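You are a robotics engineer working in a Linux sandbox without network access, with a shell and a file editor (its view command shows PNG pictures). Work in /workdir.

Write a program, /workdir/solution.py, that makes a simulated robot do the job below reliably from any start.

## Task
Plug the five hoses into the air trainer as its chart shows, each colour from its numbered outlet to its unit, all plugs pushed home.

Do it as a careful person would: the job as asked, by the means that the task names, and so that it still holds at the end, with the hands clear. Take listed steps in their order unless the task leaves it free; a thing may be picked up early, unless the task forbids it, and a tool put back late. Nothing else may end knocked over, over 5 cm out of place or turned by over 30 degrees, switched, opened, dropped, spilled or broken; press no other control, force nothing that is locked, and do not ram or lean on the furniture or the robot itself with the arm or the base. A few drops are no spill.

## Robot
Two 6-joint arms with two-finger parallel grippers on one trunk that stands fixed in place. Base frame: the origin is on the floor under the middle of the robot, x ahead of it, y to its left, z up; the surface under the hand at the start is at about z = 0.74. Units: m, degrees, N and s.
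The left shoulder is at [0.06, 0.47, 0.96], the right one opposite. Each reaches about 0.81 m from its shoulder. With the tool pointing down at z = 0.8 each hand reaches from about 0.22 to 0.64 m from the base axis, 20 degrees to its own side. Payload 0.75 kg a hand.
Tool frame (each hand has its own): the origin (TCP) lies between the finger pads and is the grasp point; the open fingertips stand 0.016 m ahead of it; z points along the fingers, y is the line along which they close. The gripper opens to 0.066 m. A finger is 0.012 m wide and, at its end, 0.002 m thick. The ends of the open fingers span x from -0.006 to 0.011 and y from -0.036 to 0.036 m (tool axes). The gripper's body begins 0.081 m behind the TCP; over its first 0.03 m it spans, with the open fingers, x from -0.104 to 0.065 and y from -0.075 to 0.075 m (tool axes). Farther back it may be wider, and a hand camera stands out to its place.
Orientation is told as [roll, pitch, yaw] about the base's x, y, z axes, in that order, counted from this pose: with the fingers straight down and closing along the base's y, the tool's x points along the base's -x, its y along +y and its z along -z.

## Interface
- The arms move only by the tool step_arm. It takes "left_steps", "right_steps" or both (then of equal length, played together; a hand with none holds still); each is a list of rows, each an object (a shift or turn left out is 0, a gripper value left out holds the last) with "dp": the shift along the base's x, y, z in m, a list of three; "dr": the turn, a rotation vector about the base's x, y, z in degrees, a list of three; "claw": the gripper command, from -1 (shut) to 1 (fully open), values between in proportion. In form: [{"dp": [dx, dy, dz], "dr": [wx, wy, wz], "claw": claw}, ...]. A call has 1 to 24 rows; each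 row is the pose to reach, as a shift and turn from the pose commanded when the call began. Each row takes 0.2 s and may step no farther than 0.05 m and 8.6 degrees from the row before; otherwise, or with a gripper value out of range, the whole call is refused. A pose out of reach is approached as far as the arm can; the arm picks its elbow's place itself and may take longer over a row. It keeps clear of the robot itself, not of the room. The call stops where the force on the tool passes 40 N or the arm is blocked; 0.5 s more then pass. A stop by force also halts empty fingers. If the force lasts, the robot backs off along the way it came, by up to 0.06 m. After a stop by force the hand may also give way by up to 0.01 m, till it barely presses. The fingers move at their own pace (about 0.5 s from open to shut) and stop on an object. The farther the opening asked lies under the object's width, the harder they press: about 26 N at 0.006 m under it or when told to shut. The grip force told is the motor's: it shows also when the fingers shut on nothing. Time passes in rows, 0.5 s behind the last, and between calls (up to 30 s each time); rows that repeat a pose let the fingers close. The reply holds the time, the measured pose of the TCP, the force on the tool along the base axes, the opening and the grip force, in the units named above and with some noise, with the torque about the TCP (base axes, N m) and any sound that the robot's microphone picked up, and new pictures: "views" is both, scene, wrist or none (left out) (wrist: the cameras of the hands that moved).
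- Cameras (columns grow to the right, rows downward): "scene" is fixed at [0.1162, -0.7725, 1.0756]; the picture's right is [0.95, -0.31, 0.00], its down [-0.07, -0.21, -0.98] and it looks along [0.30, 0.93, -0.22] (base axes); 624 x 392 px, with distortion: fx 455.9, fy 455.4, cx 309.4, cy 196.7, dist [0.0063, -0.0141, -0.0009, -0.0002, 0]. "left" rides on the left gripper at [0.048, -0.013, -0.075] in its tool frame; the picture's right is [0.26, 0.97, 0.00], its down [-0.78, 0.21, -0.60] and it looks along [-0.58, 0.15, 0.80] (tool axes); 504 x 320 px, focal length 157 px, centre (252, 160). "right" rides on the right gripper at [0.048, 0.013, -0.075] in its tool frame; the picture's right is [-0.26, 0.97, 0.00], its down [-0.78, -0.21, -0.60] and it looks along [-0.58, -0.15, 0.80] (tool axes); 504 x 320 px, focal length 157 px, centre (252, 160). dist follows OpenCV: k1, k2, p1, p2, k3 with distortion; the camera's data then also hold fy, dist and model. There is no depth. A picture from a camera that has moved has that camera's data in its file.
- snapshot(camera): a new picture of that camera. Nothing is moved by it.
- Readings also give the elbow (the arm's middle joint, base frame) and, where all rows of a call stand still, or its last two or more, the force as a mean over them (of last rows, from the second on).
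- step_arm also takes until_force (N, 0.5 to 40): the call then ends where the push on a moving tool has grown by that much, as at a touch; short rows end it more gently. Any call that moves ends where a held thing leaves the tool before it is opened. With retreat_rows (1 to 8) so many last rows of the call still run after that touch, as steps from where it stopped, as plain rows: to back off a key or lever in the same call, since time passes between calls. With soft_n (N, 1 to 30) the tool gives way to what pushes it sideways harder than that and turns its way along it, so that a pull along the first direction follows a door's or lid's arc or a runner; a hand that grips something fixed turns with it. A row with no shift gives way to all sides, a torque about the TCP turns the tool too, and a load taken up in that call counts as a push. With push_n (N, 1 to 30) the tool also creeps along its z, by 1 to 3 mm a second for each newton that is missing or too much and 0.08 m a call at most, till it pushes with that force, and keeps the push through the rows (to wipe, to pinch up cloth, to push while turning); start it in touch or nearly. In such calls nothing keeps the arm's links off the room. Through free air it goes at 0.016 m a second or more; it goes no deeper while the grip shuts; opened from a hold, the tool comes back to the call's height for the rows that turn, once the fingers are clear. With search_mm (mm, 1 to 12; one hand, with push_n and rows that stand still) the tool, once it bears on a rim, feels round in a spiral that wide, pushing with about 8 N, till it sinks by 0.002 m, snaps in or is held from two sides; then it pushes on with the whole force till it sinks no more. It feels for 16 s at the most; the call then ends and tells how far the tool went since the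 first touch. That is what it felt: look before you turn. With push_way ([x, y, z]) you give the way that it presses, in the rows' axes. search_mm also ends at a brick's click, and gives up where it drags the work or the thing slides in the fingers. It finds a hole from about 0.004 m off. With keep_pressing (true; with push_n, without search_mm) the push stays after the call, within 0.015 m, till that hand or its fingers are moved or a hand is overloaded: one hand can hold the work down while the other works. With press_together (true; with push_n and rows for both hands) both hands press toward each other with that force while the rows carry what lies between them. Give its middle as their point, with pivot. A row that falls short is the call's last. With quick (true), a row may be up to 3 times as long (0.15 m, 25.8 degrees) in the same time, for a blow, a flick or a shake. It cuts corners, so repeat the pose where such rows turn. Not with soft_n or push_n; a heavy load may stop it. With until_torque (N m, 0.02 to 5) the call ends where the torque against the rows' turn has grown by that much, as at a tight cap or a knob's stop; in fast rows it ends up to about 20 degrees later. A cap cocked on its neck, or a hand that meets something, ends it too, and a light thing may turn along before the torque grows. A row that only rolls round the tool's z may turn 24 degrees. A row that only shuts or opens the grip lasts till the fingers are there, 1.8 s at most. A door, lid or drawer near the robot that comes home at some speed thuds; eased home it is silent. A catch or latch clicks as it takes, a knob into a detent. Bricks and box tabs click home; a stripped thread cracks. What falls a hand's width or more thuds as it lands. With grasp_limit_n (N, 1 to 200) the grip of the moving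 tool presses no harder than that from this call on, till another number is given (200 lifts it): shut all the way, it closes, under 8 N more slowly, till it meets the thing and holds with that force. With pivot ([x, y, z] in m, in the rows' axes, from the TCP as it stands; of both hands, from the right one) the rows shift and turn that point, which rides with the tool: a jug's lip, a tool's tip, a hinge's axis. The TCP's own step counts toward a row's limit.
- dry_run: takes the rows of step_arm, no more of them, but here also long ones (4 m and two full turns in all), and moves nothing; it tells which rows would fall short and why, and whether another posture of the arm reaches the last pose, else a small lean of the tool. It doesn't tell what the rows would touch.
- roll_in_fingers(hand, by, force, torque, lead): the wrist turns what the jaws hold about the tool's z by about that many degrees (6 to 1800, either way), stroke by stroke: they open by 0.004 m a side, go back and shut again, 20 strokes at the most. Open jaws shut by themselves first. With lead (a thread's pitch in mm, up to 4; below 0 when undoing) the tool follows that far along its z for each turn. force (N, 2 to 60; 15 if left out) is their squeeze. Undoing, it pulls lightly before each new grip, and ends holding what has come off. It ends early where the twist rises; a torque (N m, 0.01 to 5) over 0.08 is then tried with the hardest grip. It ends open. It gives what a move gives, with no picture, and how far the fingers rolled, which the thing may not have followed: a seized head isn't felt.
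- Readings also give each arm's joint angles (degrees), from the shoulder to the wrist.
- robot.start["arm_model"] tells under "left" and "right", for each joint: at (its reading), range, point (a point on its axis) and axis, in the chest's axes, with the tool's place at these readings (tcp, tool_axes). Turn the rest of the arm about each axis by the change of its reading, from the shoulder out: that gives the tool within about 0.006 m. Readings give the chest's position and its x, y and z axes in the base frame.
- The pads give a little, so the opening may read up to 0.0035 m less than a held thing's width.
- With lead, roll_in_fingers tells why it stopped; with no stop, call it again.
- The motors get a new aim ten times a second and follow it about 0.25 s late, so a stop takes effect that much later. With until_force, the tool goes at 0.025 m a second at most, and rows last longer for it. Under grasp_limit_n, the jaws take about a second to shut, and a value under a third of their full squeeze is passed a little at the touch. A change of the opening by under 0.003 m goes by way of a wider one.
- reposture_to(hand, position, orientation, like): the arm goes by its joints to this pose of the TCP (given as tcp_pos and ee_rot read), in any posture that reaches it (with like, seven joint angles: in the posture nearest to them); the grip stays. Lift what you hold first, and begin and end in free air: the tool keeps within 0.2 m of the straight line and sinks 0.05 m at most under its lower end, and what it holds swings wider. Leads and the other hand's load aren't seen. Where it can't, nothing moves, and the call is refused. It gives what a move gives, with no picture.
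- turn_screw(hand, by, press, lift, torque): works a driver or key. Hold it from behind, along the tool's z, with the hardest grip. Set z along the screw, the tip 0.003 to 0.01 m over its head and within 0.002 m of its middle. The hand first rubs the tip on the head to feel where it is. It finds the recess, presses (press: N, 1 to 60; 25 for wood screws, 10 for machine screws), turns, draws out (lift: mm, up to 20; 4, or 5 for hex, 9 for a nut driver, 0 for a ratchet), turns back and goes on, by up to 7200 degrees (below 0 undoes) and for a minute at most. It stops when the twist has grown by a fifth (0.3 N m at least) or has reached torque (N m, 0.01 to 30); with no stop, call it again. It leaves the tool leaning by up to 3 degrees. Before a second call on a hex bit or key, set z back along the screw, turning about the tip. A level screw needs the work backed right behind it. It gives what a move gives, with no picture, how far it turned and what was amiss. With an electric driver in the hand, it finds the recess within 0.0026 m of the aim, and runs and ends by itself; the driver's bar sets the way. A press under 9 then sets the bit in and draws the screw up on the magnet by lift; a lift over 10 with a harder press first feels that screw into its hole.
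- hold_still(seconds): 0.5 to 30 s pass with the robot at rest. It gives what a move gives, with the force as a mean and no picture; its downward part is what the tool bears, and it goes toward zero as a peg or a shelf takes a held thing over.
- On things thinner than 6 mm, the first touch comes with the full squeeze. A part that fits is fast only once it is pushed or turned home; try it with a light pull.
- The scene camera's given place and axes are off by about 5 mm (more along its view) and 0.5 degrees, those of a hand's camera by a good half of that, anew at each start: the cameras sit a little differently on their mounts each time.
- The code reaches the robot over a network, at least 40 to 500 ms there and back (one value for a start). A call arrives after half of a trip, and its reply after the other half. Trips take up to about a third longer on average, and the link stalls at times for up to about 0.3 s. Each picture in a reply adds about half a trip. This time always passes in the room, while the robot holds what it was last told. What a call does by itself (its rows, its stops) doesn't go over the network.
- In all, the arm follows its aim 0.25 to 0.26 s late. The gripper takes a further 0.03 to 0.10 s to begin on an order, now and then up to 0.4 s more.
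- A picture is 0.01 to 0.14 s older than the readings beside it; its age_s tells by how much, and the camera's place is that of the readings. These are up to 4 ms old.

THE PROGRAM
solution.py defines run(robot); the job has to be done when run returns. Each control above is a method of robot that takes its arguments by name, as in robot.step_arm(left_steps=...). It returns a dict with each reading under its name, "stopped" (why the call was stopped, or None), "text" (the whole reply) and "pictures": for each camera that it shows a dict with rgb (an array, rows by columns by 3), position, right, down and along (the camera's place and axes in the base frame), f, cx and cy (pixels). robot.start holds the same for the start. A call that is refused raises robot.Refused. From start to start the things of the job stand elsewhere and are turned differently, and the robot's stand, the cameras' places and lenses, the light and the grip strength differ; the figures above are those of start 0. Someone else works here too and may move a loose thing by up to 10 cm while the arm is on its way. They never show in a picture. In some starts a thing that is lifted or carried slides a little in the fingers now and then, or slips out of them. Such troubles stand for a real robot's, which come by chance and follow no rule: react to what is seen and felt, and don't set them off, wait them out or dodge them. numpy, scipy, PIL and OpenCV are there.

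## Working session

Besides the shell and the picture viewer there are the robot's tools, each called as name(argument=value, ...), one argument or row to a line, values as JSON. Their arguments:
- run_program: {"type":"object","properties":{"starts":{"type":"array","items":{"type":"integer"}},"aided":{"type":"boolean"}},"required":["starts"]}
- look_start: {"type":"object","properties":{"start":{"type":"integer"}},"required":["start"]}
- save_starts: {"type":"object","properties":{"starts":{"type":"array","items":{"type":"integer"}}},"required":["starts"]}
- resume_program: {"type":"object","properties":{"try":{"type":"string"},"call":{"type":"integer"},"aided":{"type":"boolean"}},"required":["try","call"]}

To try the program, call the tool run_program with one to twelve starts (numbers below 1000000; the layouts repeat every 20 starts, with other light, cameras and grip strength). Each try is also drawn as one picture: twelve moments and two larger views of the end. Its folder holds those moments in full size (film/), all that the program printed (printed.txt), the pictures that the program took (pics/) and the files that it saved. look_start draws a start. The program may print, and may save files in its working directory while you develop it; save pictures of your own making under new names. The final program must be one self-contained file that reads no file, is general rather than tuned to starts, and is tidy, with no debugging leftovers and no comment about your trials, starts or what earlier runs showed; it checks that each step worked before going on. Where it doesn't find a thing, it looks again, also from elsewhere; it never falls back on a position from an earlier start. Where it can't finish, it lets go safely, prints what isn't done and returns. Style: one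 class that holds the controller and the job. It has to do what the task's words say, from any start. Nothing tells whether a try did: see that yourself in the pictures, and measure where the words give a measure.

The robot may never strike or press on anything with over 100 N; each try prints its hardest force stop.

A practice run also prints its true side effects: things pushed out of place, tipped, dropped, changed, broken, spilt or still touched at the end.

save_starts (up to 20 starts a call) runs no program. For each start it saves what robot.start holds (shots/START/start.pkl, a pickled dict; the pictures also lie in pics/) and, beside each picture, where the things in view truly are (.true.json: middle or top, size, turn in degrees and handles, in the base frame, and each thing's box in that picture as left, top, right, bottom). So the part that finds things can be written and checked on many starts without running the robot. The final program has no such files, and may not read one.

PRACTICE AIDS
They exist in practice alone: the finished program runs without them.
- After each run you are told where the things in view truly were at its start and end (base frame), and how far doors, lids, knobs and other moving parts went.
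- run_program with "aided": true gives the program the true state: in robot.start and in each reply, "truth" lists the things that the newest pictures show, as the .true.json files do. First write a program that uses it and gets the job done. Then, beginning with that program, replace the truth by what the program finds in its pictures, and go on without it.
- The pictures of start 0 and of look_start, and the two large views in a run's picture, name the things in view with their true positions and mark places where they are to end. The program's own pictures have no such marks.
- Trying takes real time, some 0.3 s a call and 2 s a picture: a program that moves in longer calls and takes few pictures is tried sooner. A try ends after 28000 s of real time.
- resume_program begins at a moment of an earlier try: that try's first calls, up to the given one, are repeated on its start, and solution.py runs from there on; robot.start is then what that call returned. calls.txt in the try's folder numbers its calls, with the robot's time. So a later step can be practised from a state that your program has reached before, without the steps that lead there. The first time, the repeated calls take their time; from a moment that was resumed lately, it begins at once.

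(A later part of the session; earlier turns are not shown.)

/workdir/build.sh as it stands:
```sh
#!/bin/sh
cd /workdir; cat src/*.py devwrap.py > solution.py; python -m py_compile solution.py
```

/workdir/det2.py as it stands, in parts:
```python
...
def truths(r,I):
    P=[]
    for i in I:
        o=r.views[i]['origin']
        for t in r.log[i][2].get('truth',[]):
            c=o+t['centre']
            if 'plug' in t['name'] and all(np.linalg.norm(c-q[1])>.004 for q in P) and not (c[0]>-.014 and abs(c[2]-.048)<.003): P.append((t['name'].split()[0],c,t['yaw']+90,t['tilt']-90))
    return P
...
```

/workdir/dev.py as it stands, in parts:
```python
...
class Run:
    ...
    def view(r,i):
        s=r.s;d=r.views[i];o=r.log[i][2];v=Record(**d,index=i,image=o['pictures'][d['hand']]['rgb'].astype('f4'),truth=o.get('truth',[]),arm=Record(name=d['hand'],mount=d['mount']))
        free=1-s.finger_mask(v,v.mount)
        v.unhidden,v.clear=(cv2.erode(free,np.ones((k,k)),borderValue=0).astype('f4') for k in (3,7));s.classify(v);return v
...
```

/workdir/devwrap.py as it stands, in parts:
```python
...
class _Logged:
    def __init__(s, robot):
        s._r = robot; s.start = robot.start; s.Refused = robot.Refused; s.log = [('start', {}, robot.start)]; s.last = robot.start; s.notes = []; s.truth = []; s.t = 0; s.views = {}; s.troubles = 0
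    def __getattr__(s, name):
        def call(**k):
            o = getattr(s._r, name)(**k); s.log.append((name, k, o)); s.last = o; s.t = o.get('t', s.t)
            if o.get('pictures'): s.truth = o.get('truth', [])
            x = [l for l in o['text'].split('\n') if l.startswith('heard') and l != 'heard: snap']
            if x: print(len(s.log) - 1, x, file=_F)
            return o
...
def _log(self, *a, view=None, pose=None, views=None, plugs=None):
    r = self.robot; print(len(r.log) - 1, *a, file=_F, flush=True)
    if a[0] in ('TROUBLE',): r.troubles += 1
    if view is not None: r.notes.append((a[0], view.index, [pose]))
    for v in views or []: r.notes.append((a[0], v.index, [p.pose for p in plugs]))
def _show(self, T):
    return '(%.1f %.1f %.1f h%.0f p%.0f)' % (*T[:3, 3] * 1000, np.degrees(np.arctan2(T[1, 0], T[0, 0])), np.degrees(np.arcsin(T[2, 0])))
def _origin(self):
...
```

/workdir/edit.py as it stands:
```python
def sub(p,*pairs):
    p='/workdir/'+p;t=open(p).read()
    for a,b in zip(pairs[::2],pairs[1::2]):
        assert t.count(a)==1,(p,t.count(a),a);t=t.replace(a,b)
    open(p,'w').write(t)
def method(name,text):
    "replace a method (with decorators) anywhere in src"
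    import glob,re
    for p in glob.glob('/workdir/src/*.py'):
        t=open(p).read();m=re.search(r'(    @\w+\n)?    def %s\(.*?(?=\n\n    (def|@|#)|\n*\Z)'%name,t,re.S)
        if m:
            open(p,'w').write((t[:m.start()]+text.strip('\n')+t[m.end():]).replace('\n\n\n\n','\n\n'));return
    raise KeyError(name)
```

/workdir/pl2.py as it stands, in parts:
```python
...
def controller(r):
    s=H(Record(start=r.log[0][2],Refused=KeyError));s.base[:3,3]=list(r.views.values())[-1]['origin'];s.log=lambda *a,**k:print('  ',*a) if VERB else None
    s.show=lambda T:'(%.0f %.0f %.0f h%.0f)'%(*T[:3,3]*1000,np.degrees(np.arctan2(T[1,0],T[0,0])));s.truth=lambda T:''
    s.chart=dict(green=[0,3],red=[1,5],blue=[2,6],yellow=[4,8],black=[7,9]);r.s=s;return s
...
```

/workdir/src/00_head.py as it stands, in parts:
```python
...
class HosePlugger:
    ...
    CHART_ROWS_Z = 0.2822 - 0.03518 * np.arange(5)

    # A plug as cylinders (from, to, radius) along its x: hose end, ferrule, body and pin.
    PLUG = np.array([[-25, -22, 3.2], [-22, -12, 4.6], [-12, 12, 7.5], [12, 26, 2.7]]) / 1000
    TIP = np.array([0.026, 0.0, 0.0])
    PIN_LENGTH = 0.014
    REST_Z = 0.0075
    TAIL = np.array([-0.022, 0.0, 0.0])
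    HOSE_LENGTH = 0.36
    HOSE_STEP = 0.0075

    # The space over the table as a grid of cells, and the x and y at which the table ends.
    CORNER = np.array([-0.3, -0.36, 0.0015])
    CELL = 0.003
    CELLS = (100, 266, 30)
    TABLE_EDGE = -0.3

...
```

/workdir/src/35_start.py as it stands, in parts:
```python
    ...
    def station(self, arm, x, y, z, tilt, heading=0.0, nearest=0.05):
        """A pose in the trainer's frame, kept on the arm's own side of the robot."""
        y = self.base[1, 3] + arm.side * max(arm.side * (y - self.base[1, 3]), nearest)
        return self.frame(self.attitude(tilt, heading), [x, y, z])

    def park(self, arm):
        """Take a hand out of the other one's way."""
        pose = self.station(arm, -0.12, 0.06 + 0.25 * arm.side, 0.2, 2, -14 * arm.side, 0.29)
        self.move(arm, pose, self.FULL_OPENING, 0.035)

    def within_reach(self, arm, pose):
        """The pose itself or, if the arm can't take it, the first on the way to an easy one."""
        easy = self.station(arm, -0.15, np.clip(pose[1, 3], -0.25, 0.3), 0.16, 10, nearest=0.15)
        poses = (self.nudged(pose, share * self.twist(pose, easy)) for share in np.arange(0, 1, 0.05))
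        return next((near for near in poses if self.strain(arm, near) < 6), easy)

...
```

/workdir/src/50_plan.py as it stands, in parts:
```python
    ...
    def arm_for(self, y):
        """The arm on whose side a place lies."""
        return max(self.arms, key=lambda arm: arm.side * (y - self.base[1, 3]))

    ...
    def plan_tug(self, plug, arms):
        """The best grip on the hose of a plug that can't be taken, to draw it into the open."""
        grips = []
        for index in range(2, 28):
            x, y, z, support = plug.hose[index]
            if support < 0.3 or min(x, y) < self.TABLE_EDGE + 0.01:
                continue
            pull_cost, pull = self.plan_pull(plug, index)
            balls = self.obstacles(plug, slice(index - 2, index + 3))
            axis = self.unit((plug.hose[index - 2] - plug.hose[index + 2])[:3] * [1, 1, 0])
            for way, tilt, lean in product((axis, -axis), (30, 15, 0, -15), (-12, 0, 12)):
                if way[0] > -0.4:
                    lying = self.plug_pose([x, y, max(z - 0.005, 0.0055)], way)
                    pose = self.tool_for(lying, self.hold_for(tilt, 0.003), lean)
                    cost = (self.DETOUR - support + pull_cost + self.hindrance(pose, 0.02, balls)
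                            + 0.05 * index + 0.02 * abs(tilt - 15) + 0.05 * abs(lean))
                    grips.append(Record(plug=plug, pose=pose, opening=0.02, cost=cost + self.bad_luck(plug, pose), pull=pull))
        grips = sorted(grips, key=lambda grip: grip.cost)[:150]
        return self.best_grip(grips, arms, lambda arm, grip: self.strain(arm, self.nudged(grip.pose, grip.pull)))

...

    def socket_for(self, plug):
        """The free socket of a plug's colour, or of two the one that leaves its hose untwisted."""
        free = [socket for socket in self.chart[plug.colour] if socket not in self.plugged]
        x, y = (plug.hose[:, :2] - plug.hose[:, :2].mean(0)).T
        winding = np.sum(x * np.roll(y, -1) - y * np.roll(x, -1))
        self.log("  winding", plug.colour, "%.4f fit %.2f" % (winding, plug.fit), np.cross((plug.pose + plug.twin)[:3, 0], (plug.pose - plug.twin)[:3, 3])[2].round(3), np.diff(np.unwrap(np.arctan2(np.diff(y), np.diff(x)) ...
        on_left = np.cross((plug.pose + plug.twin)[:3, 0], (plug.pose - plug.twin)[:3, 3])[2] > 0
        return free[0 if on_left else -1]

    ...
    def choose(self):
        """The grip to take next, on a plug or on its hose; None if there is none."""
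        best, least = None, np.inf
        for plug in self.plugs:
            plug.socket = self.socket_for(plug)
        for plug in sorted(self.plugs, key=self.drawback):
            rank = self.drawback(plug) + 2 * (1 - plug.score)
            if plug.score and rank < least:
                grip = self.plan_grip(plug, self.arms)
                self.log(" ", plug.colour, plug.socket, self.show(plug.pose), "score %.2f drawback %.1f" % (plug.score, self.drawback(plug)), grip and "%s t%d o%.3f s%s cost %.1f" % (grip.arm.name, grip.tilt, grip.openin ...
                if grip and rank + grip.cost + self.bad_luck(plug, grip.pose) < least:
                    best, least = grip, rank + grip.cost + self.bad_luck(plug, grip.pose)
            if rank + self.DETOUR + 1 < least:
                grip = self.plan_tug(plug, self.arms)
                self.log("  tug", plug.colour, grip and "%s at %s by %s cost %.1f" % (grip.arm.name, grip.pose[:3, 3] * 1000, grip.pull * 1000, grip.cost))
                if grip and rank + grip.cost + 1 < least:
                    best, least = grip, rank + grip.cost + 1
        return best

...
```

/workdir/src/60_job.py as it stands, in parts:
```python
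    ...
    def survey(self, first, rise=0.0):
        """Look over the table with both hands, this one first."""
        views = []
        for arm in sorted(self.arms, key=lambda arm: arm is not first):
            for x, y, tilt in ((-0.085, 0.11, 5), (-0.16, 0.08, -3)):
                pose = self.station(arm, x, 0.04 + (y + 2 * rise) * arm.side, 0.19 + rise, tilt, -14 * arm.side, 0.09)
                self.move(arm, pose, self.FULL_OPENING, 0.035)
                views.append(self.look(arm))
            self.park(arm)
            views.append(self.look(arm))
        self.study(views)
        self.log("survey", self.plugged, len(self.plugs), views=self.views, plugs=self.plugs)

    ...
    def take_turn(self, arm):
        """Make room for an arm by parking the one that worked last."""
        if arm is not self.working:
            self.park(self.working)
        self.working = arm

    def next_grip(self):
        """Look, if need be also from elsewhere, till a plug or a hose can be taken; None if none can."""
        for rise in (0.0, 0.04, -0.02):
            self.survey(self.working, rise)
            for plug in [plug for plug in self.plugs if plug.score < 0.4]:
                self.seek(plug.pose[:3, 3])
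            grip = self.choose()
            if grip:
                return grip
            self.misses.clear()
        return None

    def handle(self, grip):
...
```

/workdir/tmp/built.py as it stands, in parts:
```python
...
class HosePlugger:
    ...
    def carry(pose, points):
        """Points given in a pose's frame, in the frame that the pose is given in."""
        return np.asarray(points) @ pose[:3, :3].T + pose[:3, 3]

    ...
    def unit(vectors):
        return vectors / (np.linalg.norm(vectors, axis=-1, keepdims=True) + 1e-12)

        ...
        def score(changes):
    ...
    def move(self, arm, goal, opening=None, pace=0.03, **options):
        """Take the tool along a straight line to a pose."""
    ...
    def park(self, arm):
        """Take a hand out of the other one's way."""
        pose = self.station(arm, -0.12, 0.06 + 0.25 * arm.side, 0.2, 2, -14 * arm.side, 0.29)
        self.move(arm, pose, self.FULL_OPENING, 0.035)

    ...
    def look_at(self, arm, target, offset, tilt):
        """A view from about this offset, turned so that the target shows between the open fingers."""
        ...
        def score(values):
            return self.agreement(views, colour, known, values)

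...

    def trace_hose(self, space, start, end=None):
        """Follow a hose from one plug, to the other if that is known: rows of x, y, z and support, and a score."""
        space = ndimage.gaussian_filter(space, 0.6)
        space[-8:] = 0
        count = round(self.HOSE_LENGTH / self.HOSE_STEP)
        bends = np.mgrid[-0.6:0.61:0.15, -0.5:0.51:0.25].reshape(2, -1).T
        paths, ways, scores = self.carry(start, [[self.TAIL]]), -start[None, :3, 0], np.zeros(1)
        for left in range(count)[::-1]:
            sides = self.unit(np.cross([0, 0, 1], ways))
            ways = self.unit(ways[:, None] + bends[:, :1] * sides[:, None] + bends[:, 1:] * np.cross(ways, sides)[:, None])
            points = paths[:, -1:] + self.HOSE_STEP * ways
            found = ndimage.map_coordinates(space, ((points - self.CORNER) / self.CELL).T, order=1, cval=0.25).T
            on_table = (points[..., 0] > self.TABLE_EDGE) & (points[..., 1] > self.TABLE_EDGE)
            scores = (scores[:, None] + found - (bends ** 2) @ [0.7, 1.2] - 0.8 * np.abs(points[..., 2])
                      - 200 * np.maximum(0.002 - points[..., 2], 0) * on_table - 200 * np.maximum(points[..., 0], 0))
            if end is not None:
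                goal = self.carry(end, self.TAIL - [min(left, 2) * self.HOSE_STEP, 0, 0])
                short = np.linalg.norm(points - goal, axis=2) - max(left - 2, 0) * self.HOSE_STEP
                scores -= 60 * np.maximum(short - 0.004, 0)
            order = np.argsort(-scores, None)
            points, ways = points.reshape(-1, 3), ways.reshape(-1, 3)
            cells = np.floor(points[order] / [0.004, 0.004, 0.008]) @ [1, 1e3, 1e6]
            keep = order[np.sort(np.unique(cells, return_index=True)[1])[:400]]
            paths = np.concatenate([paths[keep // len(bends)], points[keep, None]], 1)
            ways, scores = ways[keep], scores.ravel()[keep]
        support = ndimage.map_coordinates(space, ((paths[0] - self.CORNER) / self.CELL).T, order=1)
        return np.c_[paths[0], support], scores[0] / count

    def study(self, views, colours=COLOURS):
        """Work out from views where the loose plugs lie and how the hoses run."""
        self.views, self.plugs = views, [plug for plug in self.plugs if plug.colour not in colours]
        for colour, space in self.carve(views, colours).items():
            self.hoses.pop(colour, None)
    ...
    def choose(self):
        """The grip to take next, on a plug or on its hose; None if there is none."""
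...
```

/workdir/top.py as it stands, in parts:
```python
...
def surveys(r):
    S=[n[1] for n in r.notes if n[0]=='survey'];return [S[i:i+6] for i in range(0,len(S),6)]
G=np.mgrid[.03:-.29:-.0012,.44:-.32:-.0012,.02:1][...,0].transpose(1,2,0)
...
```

```bash
cd /workdir; cat > tmp/e.py <<'E'
import sys;sys.path.insert(0,'/workdir')
from edit import *
method('trace_hose','''
    def trace_hose(self, space, start, end=None):
        """Follow a hose from one plug, to the other if that is known: rows of x, y, z and support, and a score."""
        space = ndimage.gaussian_filter(space, 0.6)
        space[-8:] = 0
        count = round(self.HOSE_LENGTH / self.HOSE_STEP)
        bends = np.mgrid[-0.6:0.61:0.15, -0.5:0.51:0.25].reshape(2, -1).T
        paths, ways, scores = self.carry(start, [[self.TAIL]]), -start[None, :3, 0], np.zeros(1)
        for left in range(count)[::-1]:
            sides = self.unit(np.cross([0, 0, 1], ways))
            ways = self.unit(ways[:, None] + bends @ np.stack([sides, np.cross(ways, sides)], 1))
            points = paths[:, -1:] + self.HOSE_STEP * ways
            x, y, z = points.transpose(2, 0, 1)
            found = ndimage.map_coordinates(space, ((points - self.CORNER) / self.CELL).T, order=1, cval=0.25).T
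            astray = np.max([(0.002 - z) * (np.minimum(x, y) > self.TABLE_EDGE), z - 0.075, x + 0.01, y - 0.43], 0)
            scores = scores[:, None] + found - bends ** 2 @ [0.7, 1.2] - 0.8 * np.abs(z) - 200 * np.maximum(astray, 0)
            if end is not None:
                goal = self.carry(end, self.TAIL - [min(left, 2) * self.HOSE_STEP, 0, 0])
                short = np.linalg.norm(points - goal, axis=2) - max(left - 2, 0) * self.HOSE_STEP
                scores -= 60 * np.maximum(short - 0.004, 0)
            order = np.argsort(-scores, None)
            points, ways = points.reshape(-1, 3), ways.reshape(-1, 3)
            cells = np.floor(points[order] / [0.004, 0.004, 0.008]) @ [1, 1e3, 1e6]
            keep = order[np.sort(np.unique(cells, return_index=True)[1])[:600]]
            paths = np.concatenate([paths[keep // len(bends)], points[keep, None]], 1)
            apart = np.linalg.norm((paths[:, :-3] - paths[:, -1:]) * [1, 1, 0.4], axis=2).min(1, initial=1)
            retraced = found.ravel()[keep] * np.interp(apart, [0.005, 0.009], [0.8, 0])
            ways, scores = ways[keep], scores.ravel()[keep] - retraced
        path = paths[scores.argmax()]
        support = ndimage.map_coordinates(space, ((path - self.CORNER) / self.CELL).T, order=1)
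        return np.c_[path, support], scores.max() / count
''')
method('socket_for','''
    def socket_for(self, plug):
        """The free socket of a plug's colour, or of two the one that leaves its hose untwisted."""
        free = [socket for socket in self.chart[plug.colour] if socket not in self.plugged]
        x, y = np.diff(plug.hose[:, :2], axis=0).T
        headings = np.unwrap(np.arctan2(y, x))
        return free[0 if headings[-1] > headings[0] else -1]
''')
sub('src/35_start.py','-0.12, 0.06 + 0.25 * arm.side, 0.2, 2, -14 * arm.side, 0.29','-0.15, 0.04 + 0.28 * arm.side, 0.23, -2, -20 * arm.side, 0.29')
sub('src/60_job.py','''            for x, y, tilt in ((-0.085, 0.11, 5), (-0.16, 0.08, -3)):
                pose = self.station(arm, x, 0.04 + (y + 2 * rise) * arm.side, 0.19 + rise, tilt, -14 * arm.side, 0.09)
                self.move(arm, pose, self.FULL_OPENING, 0.035)
''','''            self.working = arm
            for x, y, z, tilt in ((-0.085, 0.06, 0.22, 12), (-0.21, 0.07, 0.2, 14), (-0.135, 0.27, 0.17, 30)):
                pose = self.station(arm, x, 0.04 + (y + rise) * arm.side, z + rise, tilt, -20 * arm.side)
                self.move(arm, self.within_reach(arm, pose), self.FULL_OPENING, 0.035)
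''')
sub('src/50_plan.py','if support < 0.3 or min(x, y)','if support < 0.3 or z > 0.05 or min(x, y)')
sub('top.py',"return [S[i:i+6] for i in range(0,len(S),6)]","k=6 if '/017_' in r.dir else 8;return [S[i:i+k] for i in range(0,len(S),k)]")
E
python tmp/e.py; ./build.sh; V=1 python pl2.py 017 1:9999 8:9999 10:9999 19:9999
```

```text
     doubt black (-11 -186 72 h-65) 0.44 fit 0.07 free 0.36 [-0.03 -0.01  0.01  0.41]
     tug black right at [-97.06 -39.12  17.41] by [-38.27 -92.39   0.  ] cost 13.2
1:9999 3.0s 0.2s ('black', 9, 'right', 'cost 13.2', 'tug', '(-11 1 8 h18)')
     doubt green (-26 80 76 h30) 0.24 fit 0.16 free 0.26 [-0.04  0.2   0.    0.08]
     tug green left at [-66.64 214.48  34.55] by [-84.85 -84.85   0.  ] cost 16.2
8:9999 3.0s 0.1s ('green', 0, 'left', 'cost 16.2', 'tug', '(-24 187 2 h-35)')
     green 3 (-32 202 14 h-47) score 0.85 drawback -10.0 None
     tug green left at [-114.31  220.83   17.3 ] by [-92.39  38.27   0.  ] cost 5.6
10:9999 2.6s 0.3s ('green', 3, 'left', 'cost 5.6', 'tug', '(-32 202 14 h-47)')
     green 3 (-19 261 12 h37) score 0.70 drawback -10.0 None
     tug green left at [-76.06 208.42  21.61] by [-38.27 -92.39   0.  ] cost 8.6
19:9999 2.7s 0.3s ('green', 3, 'left', 'cost 8.6', 'tug', '(-19 261 12 h37)')
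```

run_program(
  starts=[2,5],
  aided=true,
)

```text
start 2: the program ran to its end; ended at 3482 s after 1233 calls; force stops 0; side effects: none; picture: runs/018_start2/film.png
truly, at the start (base frame, m): green trainer hose middle [0.342, 0.085, 0.746]; green hose plug middle [0.403, 0.179, 0.748], turned -68.0 degrees; green hose plug middle [0.418, 0.136, 0.747], turned -65.0 degrees; yellow trainer hose middle [0.319, -0.156, 0.744]; yellow hose plug middle [0.399, -0.075, 0.747], turned -74.0 degrees; yellow hose plug middle [0.414, -0.127, 0.747], turned -74.0 degrees; red trainer hose middle [0.324, 0.194, 0.744]; red hose plug middle [0.374, 0.295, 0.747], turned -62.0 degrees; red hose plug middle [0.4, 0.248, 0.747], turned -62.0 degrees; blue trainer hose middle [0.341, 0.029, 0.746]; blue hose plug middle [0.454, 0.039, 0.747], turned -118.0 degrees; blue hose plug middle [0.426, -0.006, 0.747], turned -118.0 degrees; black trainer hose middle [0.294, -0.296, 0.744]; black hose plug middle [0.342, -0.194, 0.747], turned -61.0 degrees; black hose plug middle [0.369, -0.241, 0.747], turned -61.0 degrees; caddy end piece middle [0.435, 0.413, 0.83], turned -90.0 degrees
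truly, at the end (base frame, m): green trainer hose middle [0.187, -0.14, 0.716]; yellow trainer hose middle [0.325, -0.159, 0.744]; yellow hose plug middle [0.424, -0.105, 0.748], turned -87.0 degrees; yellow hose plug middle [0.414, -0.128, 0.748], turned -73.0 degrees; red trainer hose middle [0.37, -0.073, 0.774]; red hose plug middle [0.348, 0.054, 0.748], turned -25.0 degrees; red hose plug middle [0.49, -0.053, 0.788], turned -91.0 degrees; blue trainer hose middle [0.34, -0.149, 0.793]; blue hose plug middle [0.218, -0.093, 0.754], turned 10.0 degrees; blue hose plug middle [0.49, -0.089, 0.788], turned -89.0 degrees; black trainer hose middle [0.294, -0.295, 0.744]; black hose plug middle [0.339, -0.188, 0.747], turned -55.0 degrees; black hose plug middle [0.369, -0.241, 0.748], turned -61.0 degrees; caddy end piece middle [0.435, 0.413, 0.83], turned -90.0 degrees; caddy end piece middle [0.435, 0.477, 0.83], turned -90.0 degrees
Not done: not home at both ends: green, yellow, red, blue, black.
plugged 2 troubles 2 real 4215 cpu 1103

start 5: the program ran to its end; ended at 1695 s after 802 calls; force stops 1, the hardest at 40 N; side effects: none; picture: runs/018_start5/film.png
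truly, at the start (base frame, m): green trainer hose middle [0.333, 0.184, 0.744]; green hose plug middle [0.438, 0.226, 0.747], turned -103.0 degrees; green hose plug middle [0.425, 0.173, 0.747], turned -103.0 degrees; yellow trainer hose middle [0.333, -0.051, 0.744]; yellow hose plug middle [0.44, -0.013, 0.747], turned -106.0 degrees; yellow hose plug middle [0.425, -0.065, 0.747], turned -106.0 degrees; red trainer hose middle [0.296, 0.273, 0.744]; red hose plug middle [0.396, 0.326, 0.747], turned -97.0 degrees; red hose plug middle [0.389, 0.272, 0.747], turned -97.0 degrees; blue trainer hose middle [0.312, 0.024, 0.744]; blue hose plug middle [0.39, 0.106, 0.747], turned -79.0 degrees; blue hose plug middle [0.4, 0.052, 0.747], turned -79.0 degrees; black trainer hose middle [0.352, -0.274, 0.744]; black hose plug middle [0.396, -0.17, 0.747], turned -58.0 degrees; black hose plug middle [0.425, -0.216, 0.747], turned -58.0 degrees; caddy end piece middle [0.435, 0.463, 0.83], turned -90.0 degrees
truly, at the end (base frame, m): green trainer hose middle [0.333, 0.184, 0.744]; green hose plug middle [0.438, 0.226, 0.747], turned -103.0 degrees; green hose plug middle [0.425, 0.173, 0.747], turned -103.0 degrees; yellow trainer hose middle [0.332, -0.049, 0.744]; red trainer hose middle [0.296, 0.273, 0.744]; red hose plug middle [0.396, 0.326, 0.747], turned -97.0 degrees; red hose plug middle [0.389, 0.272, 0.747], turned -97.0 degrees; blue trainer hose middle [0.312, 0.024, 0.744]; blue hose plug middle [0.39, 0.106, 0.747], turned -79.0 degrees; black trainer hose middle [0.367, -0.152, 0.76]; black hose plug middle [0.322, -0.157, 0.748], turned 45.0 degrees; caddy end piece middle [0.435, 0.463, 0.83], turned -90.0 degrees; caddy knob middle [0.295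, 0.475, 0.751], turned -90.0 degrees; caddy end piece middle [0.435, 0.527, 0.83], turned -90.0 degrees; caddy knob middle [0.295, 0.54, 0.751], turned -90.0 degrees; caddy handle bar middle [0.29, 0.7, 0.746], turned -90.0 degrees
Not done: not home at both ends: green, yellow, red, blue, black.
plugged 1 troubles 3 real 2035 cpu 306
```

```bash
cd /workdir; cat > sm.sh <<'E'
#!/bin/sh
# sm.sh RUN : one-line story per try
for d in /workdir/runs/$1*; do echo "$(basename $d): $(grep -E 'TAKE|TROUBLE|PUSH AGAIN|EMPTY|seek|Error|heard|not located| lay ' $d/dev.txt | sed -E 's/^([0-9]+) TAKE (\w+) ([0-9]) ([0-9]) .*/\2\3/; s/^([0-9]+) TAKE (\w+) ([0-9]) (\w+) .*/\1:\2\3-\4/; s/^[0-9]+ lay .*/lay/; s/(0\.0[0-9]{3})[0-9]+/\1/' | tr '\n' ';')"; done
E
sh sm.sh 018; grep chart runs/018*/dev.txt
```

```text
018_start2: blue6;109 seek [-0.08 -0.07  0.  ];109:blue2-tug;139:blue2-tug;169:blue2-tug;202 not located;208 seek [-0.3  -0.32  0.02];208:blue2-tug;247 seek [-0.09 -0.04  0.01];247:blue2-tug;285 seek [-0.3   0.02  0.  ];285:blue2-tug;289 not located;326 seek [-0.3   0.03  0.02];326:blue2-tug;364 seek [-0.09 -0.08  0.01];371 seek [-0.3   0.04  0.01];371:blue2-tug;408 seek [-0.09 -0.08  0.01];415 seek [-0.29  0.04  0.02];blue2;lay;458 seek [-0.27  0.17  0.01];465 seek [-0.27  0.18  0.03];472 seek [-0.15  0.14  0.01];479 seek [-0.09 -0.08  0.01];486 seek [-0.3   0.04  0.01];486:blue2-tug;523 seek [-0.3   0.13  0.01];523:blue2-tug;559 seek [-0.34  0.07  0.01];566 seek [-0.08 -0.05  0.01];573 seek [-0.08 -0.07  0.01];573:blue2-tug;612 seek [-0.26  0.07  0.04];619 seek [-0.09 -0.07  0.01];619:blue2-tug;662 seek [-0.3   0.1   0.01];662:blue2-None;665 not located;lay;706 seek [-0.29  0.03  0.01];706:blue2-tug;715 TROUBLE the fingers stand 0.0000 m apart, so they don't hold a hose;741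 seek [-0.09 -0.07  0.01];741:blue2-tug;749 TROUBLE the fingers stand 0.0000 m apart, so they don't hold a hose;775 seek [-0.08 -0.07  0.  ];775:blue2-tug;813 seek [-0.28  0.02  0.  ];816 not located;822 seek [-0.29 -0.32  0.01];822:blue2-tug;861 seek [-0.27 -0.09  0.01];869 seek [-0.29  0.27  0.  ];877 seek [-0.26 -0.15  0.  ];884 seek [-0.09 -0.07  0.01];891 seek [-0.16 -0.12  0.01];red5;954 seek [-0.27 -0.09  0.01];957 not located;964 seek [-0.28 -0.48 -0.01];972 seek [-0.26 -0.16  0.  ];979 seek [-0.08 -0.05  0.01];986 seek [-0.29  0.02  0.01];red1;lay;1029 seek [-0.27 -0.09  0.01];1037 seek [-0.3   0.27  0.01];1045 seek [-0.26 -0.15  0.  ];1052 seek [-0.08 -0.05  0.01];1059 seek [-0.3   0.05  0.01];1066 seek [-0.16 -0.13  0.  ];1066:red1-tug;1105 seek [-0.27 -0.1   0.01];1113 seek [-0.29  0.26  0.01];1121 seek [-0.26 -0.15  0.  ];1128 seek [-0.08 -0.05  0.01];1135 seek [-0.08 -0.08  0.  ];red1;lay;1178 seek [-0.27 -0.09  0.01];1186 seek [-0.29  0.26  0.02];1194 seek [-0.27 -0.14  0.  ];1201 seek [-0.08 -0.05  0.01];1208 seek [-0.29  0.05  0.01];1211 not located;1217 seek [-0.26 -0.33  0.  ];1217:red1-tug;
018_start5: black7;104:black9-tug;136:black9-tug;165:black9-tug;195:black9-tug;225:black9-tug;255:black9-tug;285:black9-tug;316:black9-tug;346:black9-tug;376:black9-tug;405:black9-tug;438:black9-tug;468:black9-tug;498:black9-tug;507 TROUBLE the fingers stand 0.0000 m apart, so they don't hold a hose;526:black9-tug;557:black9-tug;561 not located;black9;602 TROUBLE the fingers stand 0.0127 m apart, so they have no firm hold of a plug;622:black9-tug;625 not located;654:black9-tug;686:black9-None;690 not located;lay;705 TROUBLE the right hand was stopped: stopped in row 2 (right hand): the held thing left the tool; the commanded pose is now the measured one;721:black9-tug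;752:black9-tug;783:black9-tug;
runs/018_start2/dev.txt:34 chart [1 3 0 2 4] [-0.57 -0.43  0.27 -0.98  1.06 -0.02 -0.26  0.63  0.15  0.03] [0 3 1 2 4] [0.93 0.94 0.91 0.71 0.84] [0.24 0.17 0.17 0.16 0.21]
runs/018_start5/dev.txt:34 chart [1 3 0 2 4] [-0.51 -0.41  0.28 -0.92  1.   -0.03 -0.2   0.59  0.19 -0.05] [0 3 1 2 4] [0.93 0.96 0.89 0.65 0.96] [0.2  0.23 0.19 0.17 0.19]
```

```bash
cd /workdir; grep -v push runs/018_start5/dev.txt | sed -n 2,40p | cut -c1-170; echo; grep -v push runs/018_start2/dev.txt | sed -n 2,36p | cut -c1-170; python pl2.py 018 5:104:12 5:136:12 2:109:01 2:139:01
```

```text
50 survey {} 10
50   black 7 (-104.2 -168.5 9.4 h36 p5) score 0.69 drawback 1.9 right t26 o0.030 s7 cost 0.4
50 TAKE black 7 7 right
53 again (-105.5 -168.1 11.1 h30 p-10) 0.79
53 refined (-105.7 -168.4 7.4 h32 p1) true(-105.7 -168.1 7.0 h32 p0)
53   grip 20 0.03 7 cost 0.4 [-110.29 -169.25   19.45]
59   at [-0.02  0.09 -0.17] [-1.9 -2.5  1.4]
59   at [-0.02  0.09 -0.17] [-1.9 -2.5  1.4]
60   closed 0.0134
67 hold 0.0134 (-35.8 -69.7 51.2 h0 p1) (-34.5 -69.8 51.0 h1 p-0) true(-35.0 -70.0 52.0 h0 p-1)
74   aimed 0 [-1.81  0.43  1.24] [-0.8 -0.2  0.5]
88 seat 7 black 0.54 (-12.2 -72.3 48.0 h1 p0) true(-12.0 -72.0 48.0 h0 p0)
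104 survey {7: 'black'} 9
104   black 9 (-48.3 -196.1 9.1 h-47 p-9) score 0.73 drawback -10.0 right t33 o0.030 s9 cost 9.3
104   tug black right at [ -72.13 -169.44   17.67] by [-80.   0.   0.] cost 4.3
104 TAKE black 9 tug right
107   grip 0 0.02 [-0.08  0.    0.  ] cost 4.3 [ -72.46 -169.8    17.67]
113   at [-0.92  0.73 -0.08] [-3.3 -2.4  4.4]
113   at [-0.92  0.73 -0.08] [-3.3 -2.4  4.4]
114   closed 0.005
136 survey {7: 'black'} 9
136   black 9 (-77.5 -228.9 9.1 h-63 p-9) score 0.78 drawback -10.0 right t-5 o0.030 sNone cost 7.9
136   tug black right at [ -87.07 -201.25   17.67] by [-80.   0.   0.] cost 4.4
136 TAKE black 9 tug right
139   grip 0 0.02 [-0.07 -0.03  0.  ] cost 4.2 [ -87.4  -202.29   17.67]
142   at [-1.16 -0.96 -0.19] [-3.8 -3.1  4.1]
142   at [-1.16 -0.96 -0.19] [-3.8 -3.1  4.1]
143   closed 0.0072
165 survey {7: 'black'} 9
165   black 9 (-98.3 -233.5 9.3 h-74 p-10) score 0.83 drawback -10.0 right t33 o0.030 s9 cost 9.6
165   tug black right at [-104.87 -206.63   17.67] by [-80.   0.   0.] cost 4.2
165 TAKE black 9 tug right
169   grip 0 0.02 [-0.08  0.    0.  ] cost 4.2 [-105.32 -201.56   17.67]
172   at [-1.1  -0.36 -0.17] [-5.  -4.7  4.2]
172   at [-1.1  -0.36 -0.17] [-5.  -4.7  4.2]
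173   closed 0.005
195 survey {7: 'black'} 9
195   black 9 (-83.9 -228.7 8.6 h-66 p-7) score 0.80 drawback -10.0 right t-5 o0.030 sNone cost 5.5
195   tug black right at [-101.06 -186.64   17.67] by [-80.   0.   0.] cost 4.4

50 survey {} 10
50   blue 6 (-74.7 47.2 7.7 h-29 p-1) score 0.80 drawback 1.9 right t26 o0.030 s6 cost 0.1
50 TAKE blue 6 6 right
54 again (-74.4 47.1 7.9 h-30 p2) 0.86
54 refined (-76.1 48.1 7.4 h-28 p0) true(-75.8 47.9 7.0 h-28 p0)
54   grip 26 0.03 6 cost 0.1 [-81.7   49.26  19.3 ]
61   at [-0.64  0.01  0.35] [-5.6 -6.9  5.5]
61   at [-0.64  0.01  0.35] [-5.6 -6.9  5.5]
62   closed 0.0136
69 hold 0.0136 (-36.9 -36.0 49.0 h0 p-0) (-36.7 -36.0 48.7 h0 p-0) true(-36.0 -36.0 49.0 h0 p0)
71   aimed 0 [-1.61 -0.22 -0.38] [-2.9 -2.2  1.7]
86 seat 6 blue 0.63 (-12.5 -35.9 47.9 h-0 p0) true(-12.0 -36.0 48.0 h0 p0)
102   doubt green (-117.3 120.3 11.2 h51 p-6) 0.54 fit 0.32 free 0.36 [-0.11  0.12  0.01  0.85]
102   doubt yellow (-90.0 -72.4 7.5 h15 p-1) 0.24 fit 0.20 free 0.22 [-0.1  -0.08  0.    0.  ]
102   doubt black (-131.2 -188.8 10.2 h28 p-6) 0.53 fit 0.38 free 0.44 [-0.25 -0.32  0.    0.51]
102 survey {6: 'blue'} 9
109   doubt yellow (-87.4 -71.2 7.5 h12 p-0) 0.22 fit 0.34 free 0.35 [-0.11 -0.08  0.    0.19]
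109   doubt black (-133.2 -189.1 11.0 h25 p-4) 0.50 fit 0.41 free 0.45 [-0.14 -0.19  0.    0.51]
109 seek [-0.08 -0.07  0.  ]
109   blue 2 (-73.6 71.9 11.1 h29 p3) score 0.72 drawback -10.0 left t33 o0.030 s2 cost 9.0
109   tug blue right at [-99.5   59.02  17.67] by [-22.96 -55.43   0.  ] cost 4.9
109 TAKE blue 2 tug right
112   grip 0 0.02 [-0.02 -0.06  0.  ] cost 4.9 [-95.6   62.41  17.67]
116   at [-1.27  0.13  0.87] [-2.8 -4.5  2. ]
116   at [-1.27  0.13  0.87] [-2.8 -4.5  2. ]
117   closed 0.0072
139   doubt yellow (-87.3 -75.3 6.6 h20 p-0) 0.52 fit 0.23 free 0.24 [-0.29 -0.3   0.01  0.3 ]
139   doubt black (-131.2 -189.0 10.4 h30 p-16) 0.55 fit 0.36 free 0.44 [-0.19 -0.18  0.06  0.28]
139 survey {6: 'blue'} 9
139   blue 2 (-98.9 36.7 8.1 h41 p-3) score 0.68 drawback -10.0 left t-5 o0.030 sNone cost 8.0
139   tug blue right at [-122.67   16.45   17.67] by [-15.31 -36.96   0.  ] cost 6.7
139 TAKE blue 2 tug right
142   grip 0 0.02 [-0.02 -0.04  0.  ] cost 6.7 [-127.62   11.72   17.67]
146   at [-1.29 -1.42 -0.19] [-1.6 -3.   2.1]
146   at [-1.29 -1.42 -0.19] [-1.6 -3.   2.1]
5:104:12 8.2s 0.3s ('black', 9, 'right', 'cost 4.3', 'tug', '(-48 -196 9 h-47)')
5:136:12 8.4s 0.2s ('black', 9, 'right', 'cost 4.3', 'tug', '(-78 -227 10 h-64)')
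2:109:01 9.2s 0.3s ('blue', 2, 'right', 'cost 5.1', 'tug', '(-73 72 8 h29)')
2:139:01 9.3s 0.3s ('blue', 2, 'right', 'cost 6.7', 'tug', '(-99 37 8 h41)')
```

View /workdir/tmp/m.png

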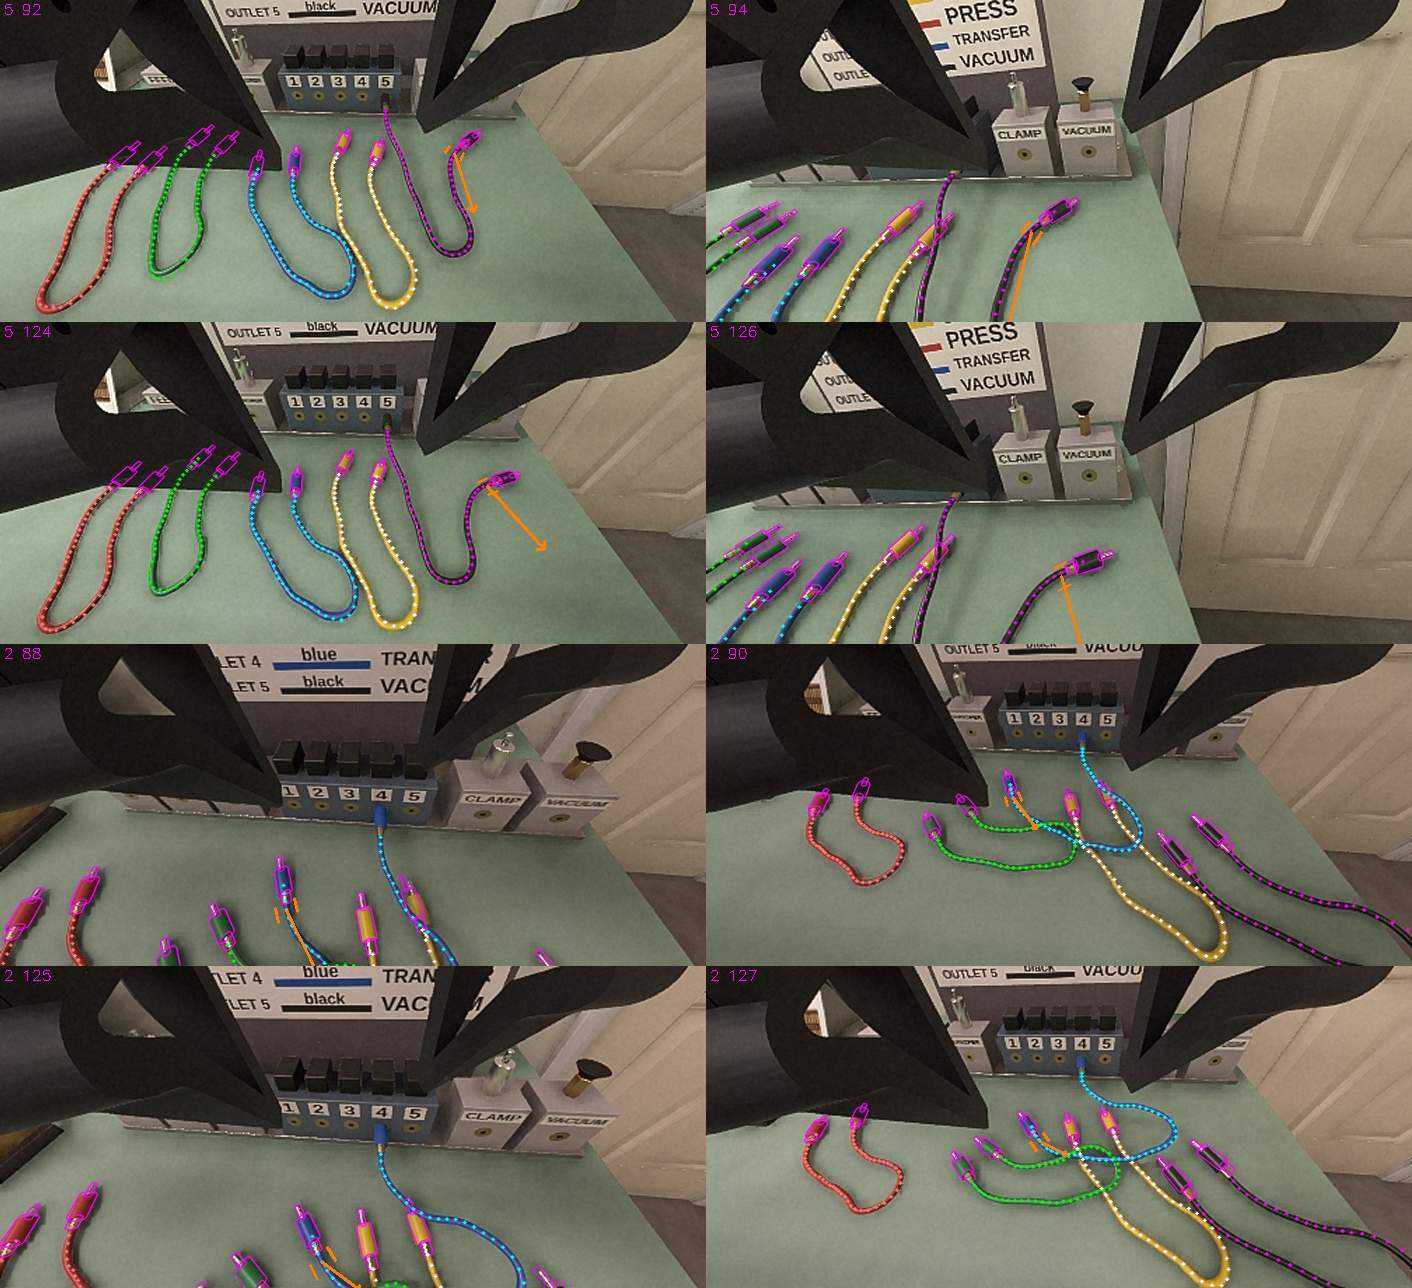

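```bash
cd /workdir; cat > tmp/e.py <<'E'
import sys;sys.path.insert(0,'/workdir')
from edit import *
method('trace_hose','''
    def grow(self, space, paths, scores, goal, left):
        """Lengthen the candidate paths of a hose by one step, keeping the best that can still reach a goal."""
        bends = np.mgrid[-0.6:0.61:0.15, -0.5:0.51:0.25].reshape(2, -1).T
        ways = self.unit(paths[:, -1] - paths[:, -2])
        sides = self.unit(np.cross([0, 0, 1], ways))
        ways = self.unit(ways[:, None] + bends @ np.stack([sides, np.cross(ways, sides)], 1))
        points = paths[:, -1:] + self.HOSE_STEP * ways
        x, y, z = points.transpose(2, 0, 1)
        found = ndimage.map_coordinates(space, ((points - self.CORNER) / self.CELL).T, order=1, cval=0.25).T
        astray = np.max([(0.002 - z) * (np.minimum(x, y) > self.TABLE_EDGE), z - 0.075, x + 0.01, y - 0.43,
                         0.3 * (np.linalg.norm(points - goal, axis=2) - left)], 0, initial=0)
        scores = scores[:, None] + found - bends ** 2 @ [0.7, 1.2] - 0.8 * np.abs(z) - 200 * astray
        order, points = np.argsort(-scores, None), points.reshape(-1, 3)
        cells = np.floor(points[order] / [0.004, 0.004, 0.008]) @ [1, 1e3, 1e6]
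        keep = order[np.sort(np.unique(cells, return_index=True)[1])[:500]]
        paths = np.concatenate([paths[keep // len(bends)], points[keep, None]], 1)
        apart = np.linalg.norm((paths[:, :-3] - paths[:, -1:]) * [1, 1, 0.4], axis=2).min(1, initial=1)
        return paths, scores.ravel()[keep] - found.ravel()[keep] * np.interp(apart, [0.005, 0.009], [0.8, 0])

    def trace_hose(self, space, start, end=None):
        """Follow a hose from one plug, to the other if that is known: rows of x, y, z and support, and a score."""
        space = ndimage.gaussian_filter(space, 0.6)
        space[-8:] = 0
        stub = self.TAIL - np.outer([-1, 0, 1, 2], [self.HOSE_STEP, 0, 0])
        ending = self.carry(start if end is None else end, stub[:0:-1])
        paths, scores, finished = self.carry(start, stub[None, :2]), np.zeros(1), []
        longest = self.HOSE_LENGTH + (0 if end is None else 0.04)
        for length in np.arange(self.HOSE_STEP, longest, self.HOSE_STEP):
            left = np.inf if end is None else max(longest - length - 0.025, 0.02)
            paths, scores = self.grow(space, paths, scores, ending[0], left)
            miss = 0 if end is None else np.maximum(np.linalg.norm(paths[:, -3:] - ending, axis=2) - 0.004, 0).sum(1)
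            means = (scores - 100 * miss) * self.HOSE_STEP / length
            finished.append((means.max(), paths[means.argmax(), 1:]))
        score, path = max(finished[-1 if end is None else -11:], key=lambda item: item[0])
        return np.c_[path, ndimage.map_coordinates(space, ((path - self.CORNER) / self.CELL).T, order=1)], score
''')
sub('src/00_head.py','HOSE_LENGTH = 0.36','HOSE_LENGTH = 0.345')
sub('devwrap.py',"    if a[0] in ('TROUBLE',): r.troubles += 1\n","    if a[0] in ('TROUBLE',): r.troubles += 1\n    if a[0] == 'TAKE':\n        r.takes.append(len(self.plugged))\n        if r.takes[-6:].count(r.takes[-1]) == 6: raise KeyError('dev stop')\n","s.troubles = 0","s.troubles = 0; s.takes = []")
E
python tmp/e.py; cat > pl3.py <<'E'
"all surveys of runs: detection error, lengths, plan"
from pl2 import *
for n in sys.argv[1:]:
    n,*lim=n.split(':');r=Run(n);s=controller(r);out=[];Ln=[];last=None
    for I in surveys(r)[:int(lim[0]) if lim else 99]:
        if r.views[I[0]]['plugged']==last and not lim: continue
        V=[r.view(i) for i in I];s.plugged=last=V[0].plugged;s.study(V);g=s.choose();T=truths(r,I);Ln+=[len(h)-1 for h in s.hoses.values()]
        bad=['%s(%.2f d%.0f)'%(p.colour,p.score,d) for p in s.plugs for d in [min([np.linalg.norm(p.pose[:3,3]+.002*p.pose[:3,0]-t[1]) for t in T if t[0]==p.colour],default=1)*1000] if d>7 or p.score<.3]
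        out.append('%d:%s%s'%(I[0],g and '%s%d%s %.1f'%(g.plug.colour,g.plug.socket,'-TUG' if g.pull is not None else '-relay' if g.socket is None else '',g.cost),' !'+','.join(bad) if bad else ''))
    print(n,np.percentile(Ln,[5,25,50,75,95])*7.5,'; '.join(out),flush=True)
E
time (python pl3.py 018_start5:3 017_start0 017_start1 017_start8 017_start3 > tmp/a.txt 2>&1 & sleep 2; python pl3.py 018_start2:4 017_start10 017_start11 017_start19 017_start4 > tmp/b.txt 2>&1; wait); cat tmp/a.txt tmp/b.txt
```

```text
018_start5 [337.5  345.   345.   348.75 354.75] 36:black7 0.4; 90:black9 0.6; 122:black9 0.6
017_start0 [337.5   345.    345.    350.625 352.5  ] 32:black7 0.0; 78:black7 0.2; 120:green0 0.3; 162:yellow4 0.7; 203:blue2 0.2; 273:blue6 0.3; 315:green0 0.3; 374:green3-relay 5.2 !green(0.76 d7); 422:red5 0.3; 467:red1-TUG 5.4
017_start1 [337.5 345.  345.  345.  352.5] 32:green3 0.0; 79:black9 0.9; 144:yellow4 0.3; 189:black9 4.2; 235:blue2 0.2 !black(0.00 d11); 284:green0 0.4 !black(0.00 d8); 323:green0 0.4 !black(0.00 d11); 366:black9-TUG 10.0 !black(0.00 d10); 408:red1 0.3 !black(0.00 d15); 450:black9-TUG 10.8 !black(0.00 d11)
017_start8 [337.5  345.   345.   352.5  368.25] 32:yellow8 0.2; 73:black7 0.3; 116:yellow4 0.0; 158:yellow4 0.3; 204:blue2 0.3; 246:blue2 0.3; 288:red5 0.2; 330:green0 0.4; 400:green0 0.5; 444:green0-TUG 20.2 !green(0.00 d35)
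017_start3 [325.875 337.5   345.    352.5   364.125] 32:black7 0.5; 76:black7 0.3; 120:yellow4 0.0; 163:yellow4 0.3; 203:blue6 0.0; 242:blue2-relay 4.2; 333:green0 0.2; 374:green0 0.9; 417:red5-relay 4.0; 481:red1-relay 4.0
018_start2 [337.5 345.  345.  352.5 352.5] 36:blue6 0.1; 88:blue2 0.4 !yellow(0.00 d17); 125:blue2 1.0; 155:blue2-relay 4.0
017_start10 [325.875 345.    345.    345.    379.125] 32:black7 0.1; 70:black7 0.4; 112:yellow4 0.0; 156:yellow4 0.3; 218:blue6 0.3; 257:blue2 0.3; 298:green3 6.0; 339:red1-relay 4.3; 386:green3 4.4; 448:green3-TUG 5.6
017_start11 [337.5 337.5 345.  352.5 367.5] 32:black7 0.3; 77:black7 0.3; 122:yellow8 0.2; 164:yellow4 0.5; 204:green3 0.1; 245:blue2 1.3; 287:red5 0.3; 332:green0-TUG 9.6; 371:red1 2.7 !green(0.00 d21); 497:red1 0.3; 543:None
017_start19 [333.375 337.5   345.    345.    371.625] 32:black7 0.3 !red(0.86 d10); 77:black7 0.2; 119:yellow8 0.2; 159:yellow4 1.0; 203:green3 1.0 !red(0.87 d10); 248:blue2 0.3; 294:green3 1.0; 335:red1 0.5; 377:green0 1.2 !green(0.00 d16); 419:green3-TUG 8.7
017_start4 [337.5 345.  345.  352.5 367.5] 32:black7 0.0; 104:black7 0.3; 147:yellow4 0.0; 189:yellow4 2.3; 229:blue6 0.0; 274:blue2 0.3; 317:green0 0.4; 356:red1 3.9; 397:green0 1.6; 439:green0 1.4; 480:None
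real	4m36.318s
user	8m32.767s
sys	0m1.704s
```

```bash
cd /workdir; cat > tmp/e.py <<'E'
import sys;sys.path.insert(0,'/workdir')
from edit import *
method('seek','''
    def seek(self, plug):
        """Look from several sides at the place where a plug seems to be hidden."""
        target = np.clip(plug.pose[:3, 3], [-0.2, -0.33, 0], [-0.02, 0.36, 0])
        self.working = arm = self.arm_for(target[1])
        views = [self.look_at(arm, target, [back, aside * arm.side, 0.1], tilt)
                 for back, aside, tilt in ((-0.07, -0.02, 25), (-0.02, 0.02, 5), (-0.05, 0.07, 20))]
        self.park(arm)
        self.study(self.views + views, [plug.colour])
        self.log("seek", plug.colour, target, views=views, plugs=self.plugs)
''')
sub('src/60_job.py','''            for plug in [plug for plug in self.plugs if plug.score < 0.4]:
                self.seek(plug.pose[:3, 3])
            grip = self.choose()
''','''            grip = self.choose()
            wanted = [grip.plug.colour, *self.plugged.values()] if grip else self.COLOURS
            for plug in [plug for plug in self.plugs if plug.score < 0.4 and plug.colour in wanted]:
                self.seek(plug)
                grip = self.choose()
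''')
sub('src/50_plan.py','''            if rank + self.DETOUR + 1 < least:
''','''            rank += sum(colour == plug.colour for colour, _ in self.misses)
            if rank + self.DETOUR < least:
''','''                if grip and rank + grip.cost + 1 < least:
                    best, least = grip, rank + grip.cost + 1
''','''                if grip and rank + grip.cost < least:
                    best, least = grip, rank + grip.cost
''')
E
python tmp/e.py; ./build.sh
```

```text
(no output)
```

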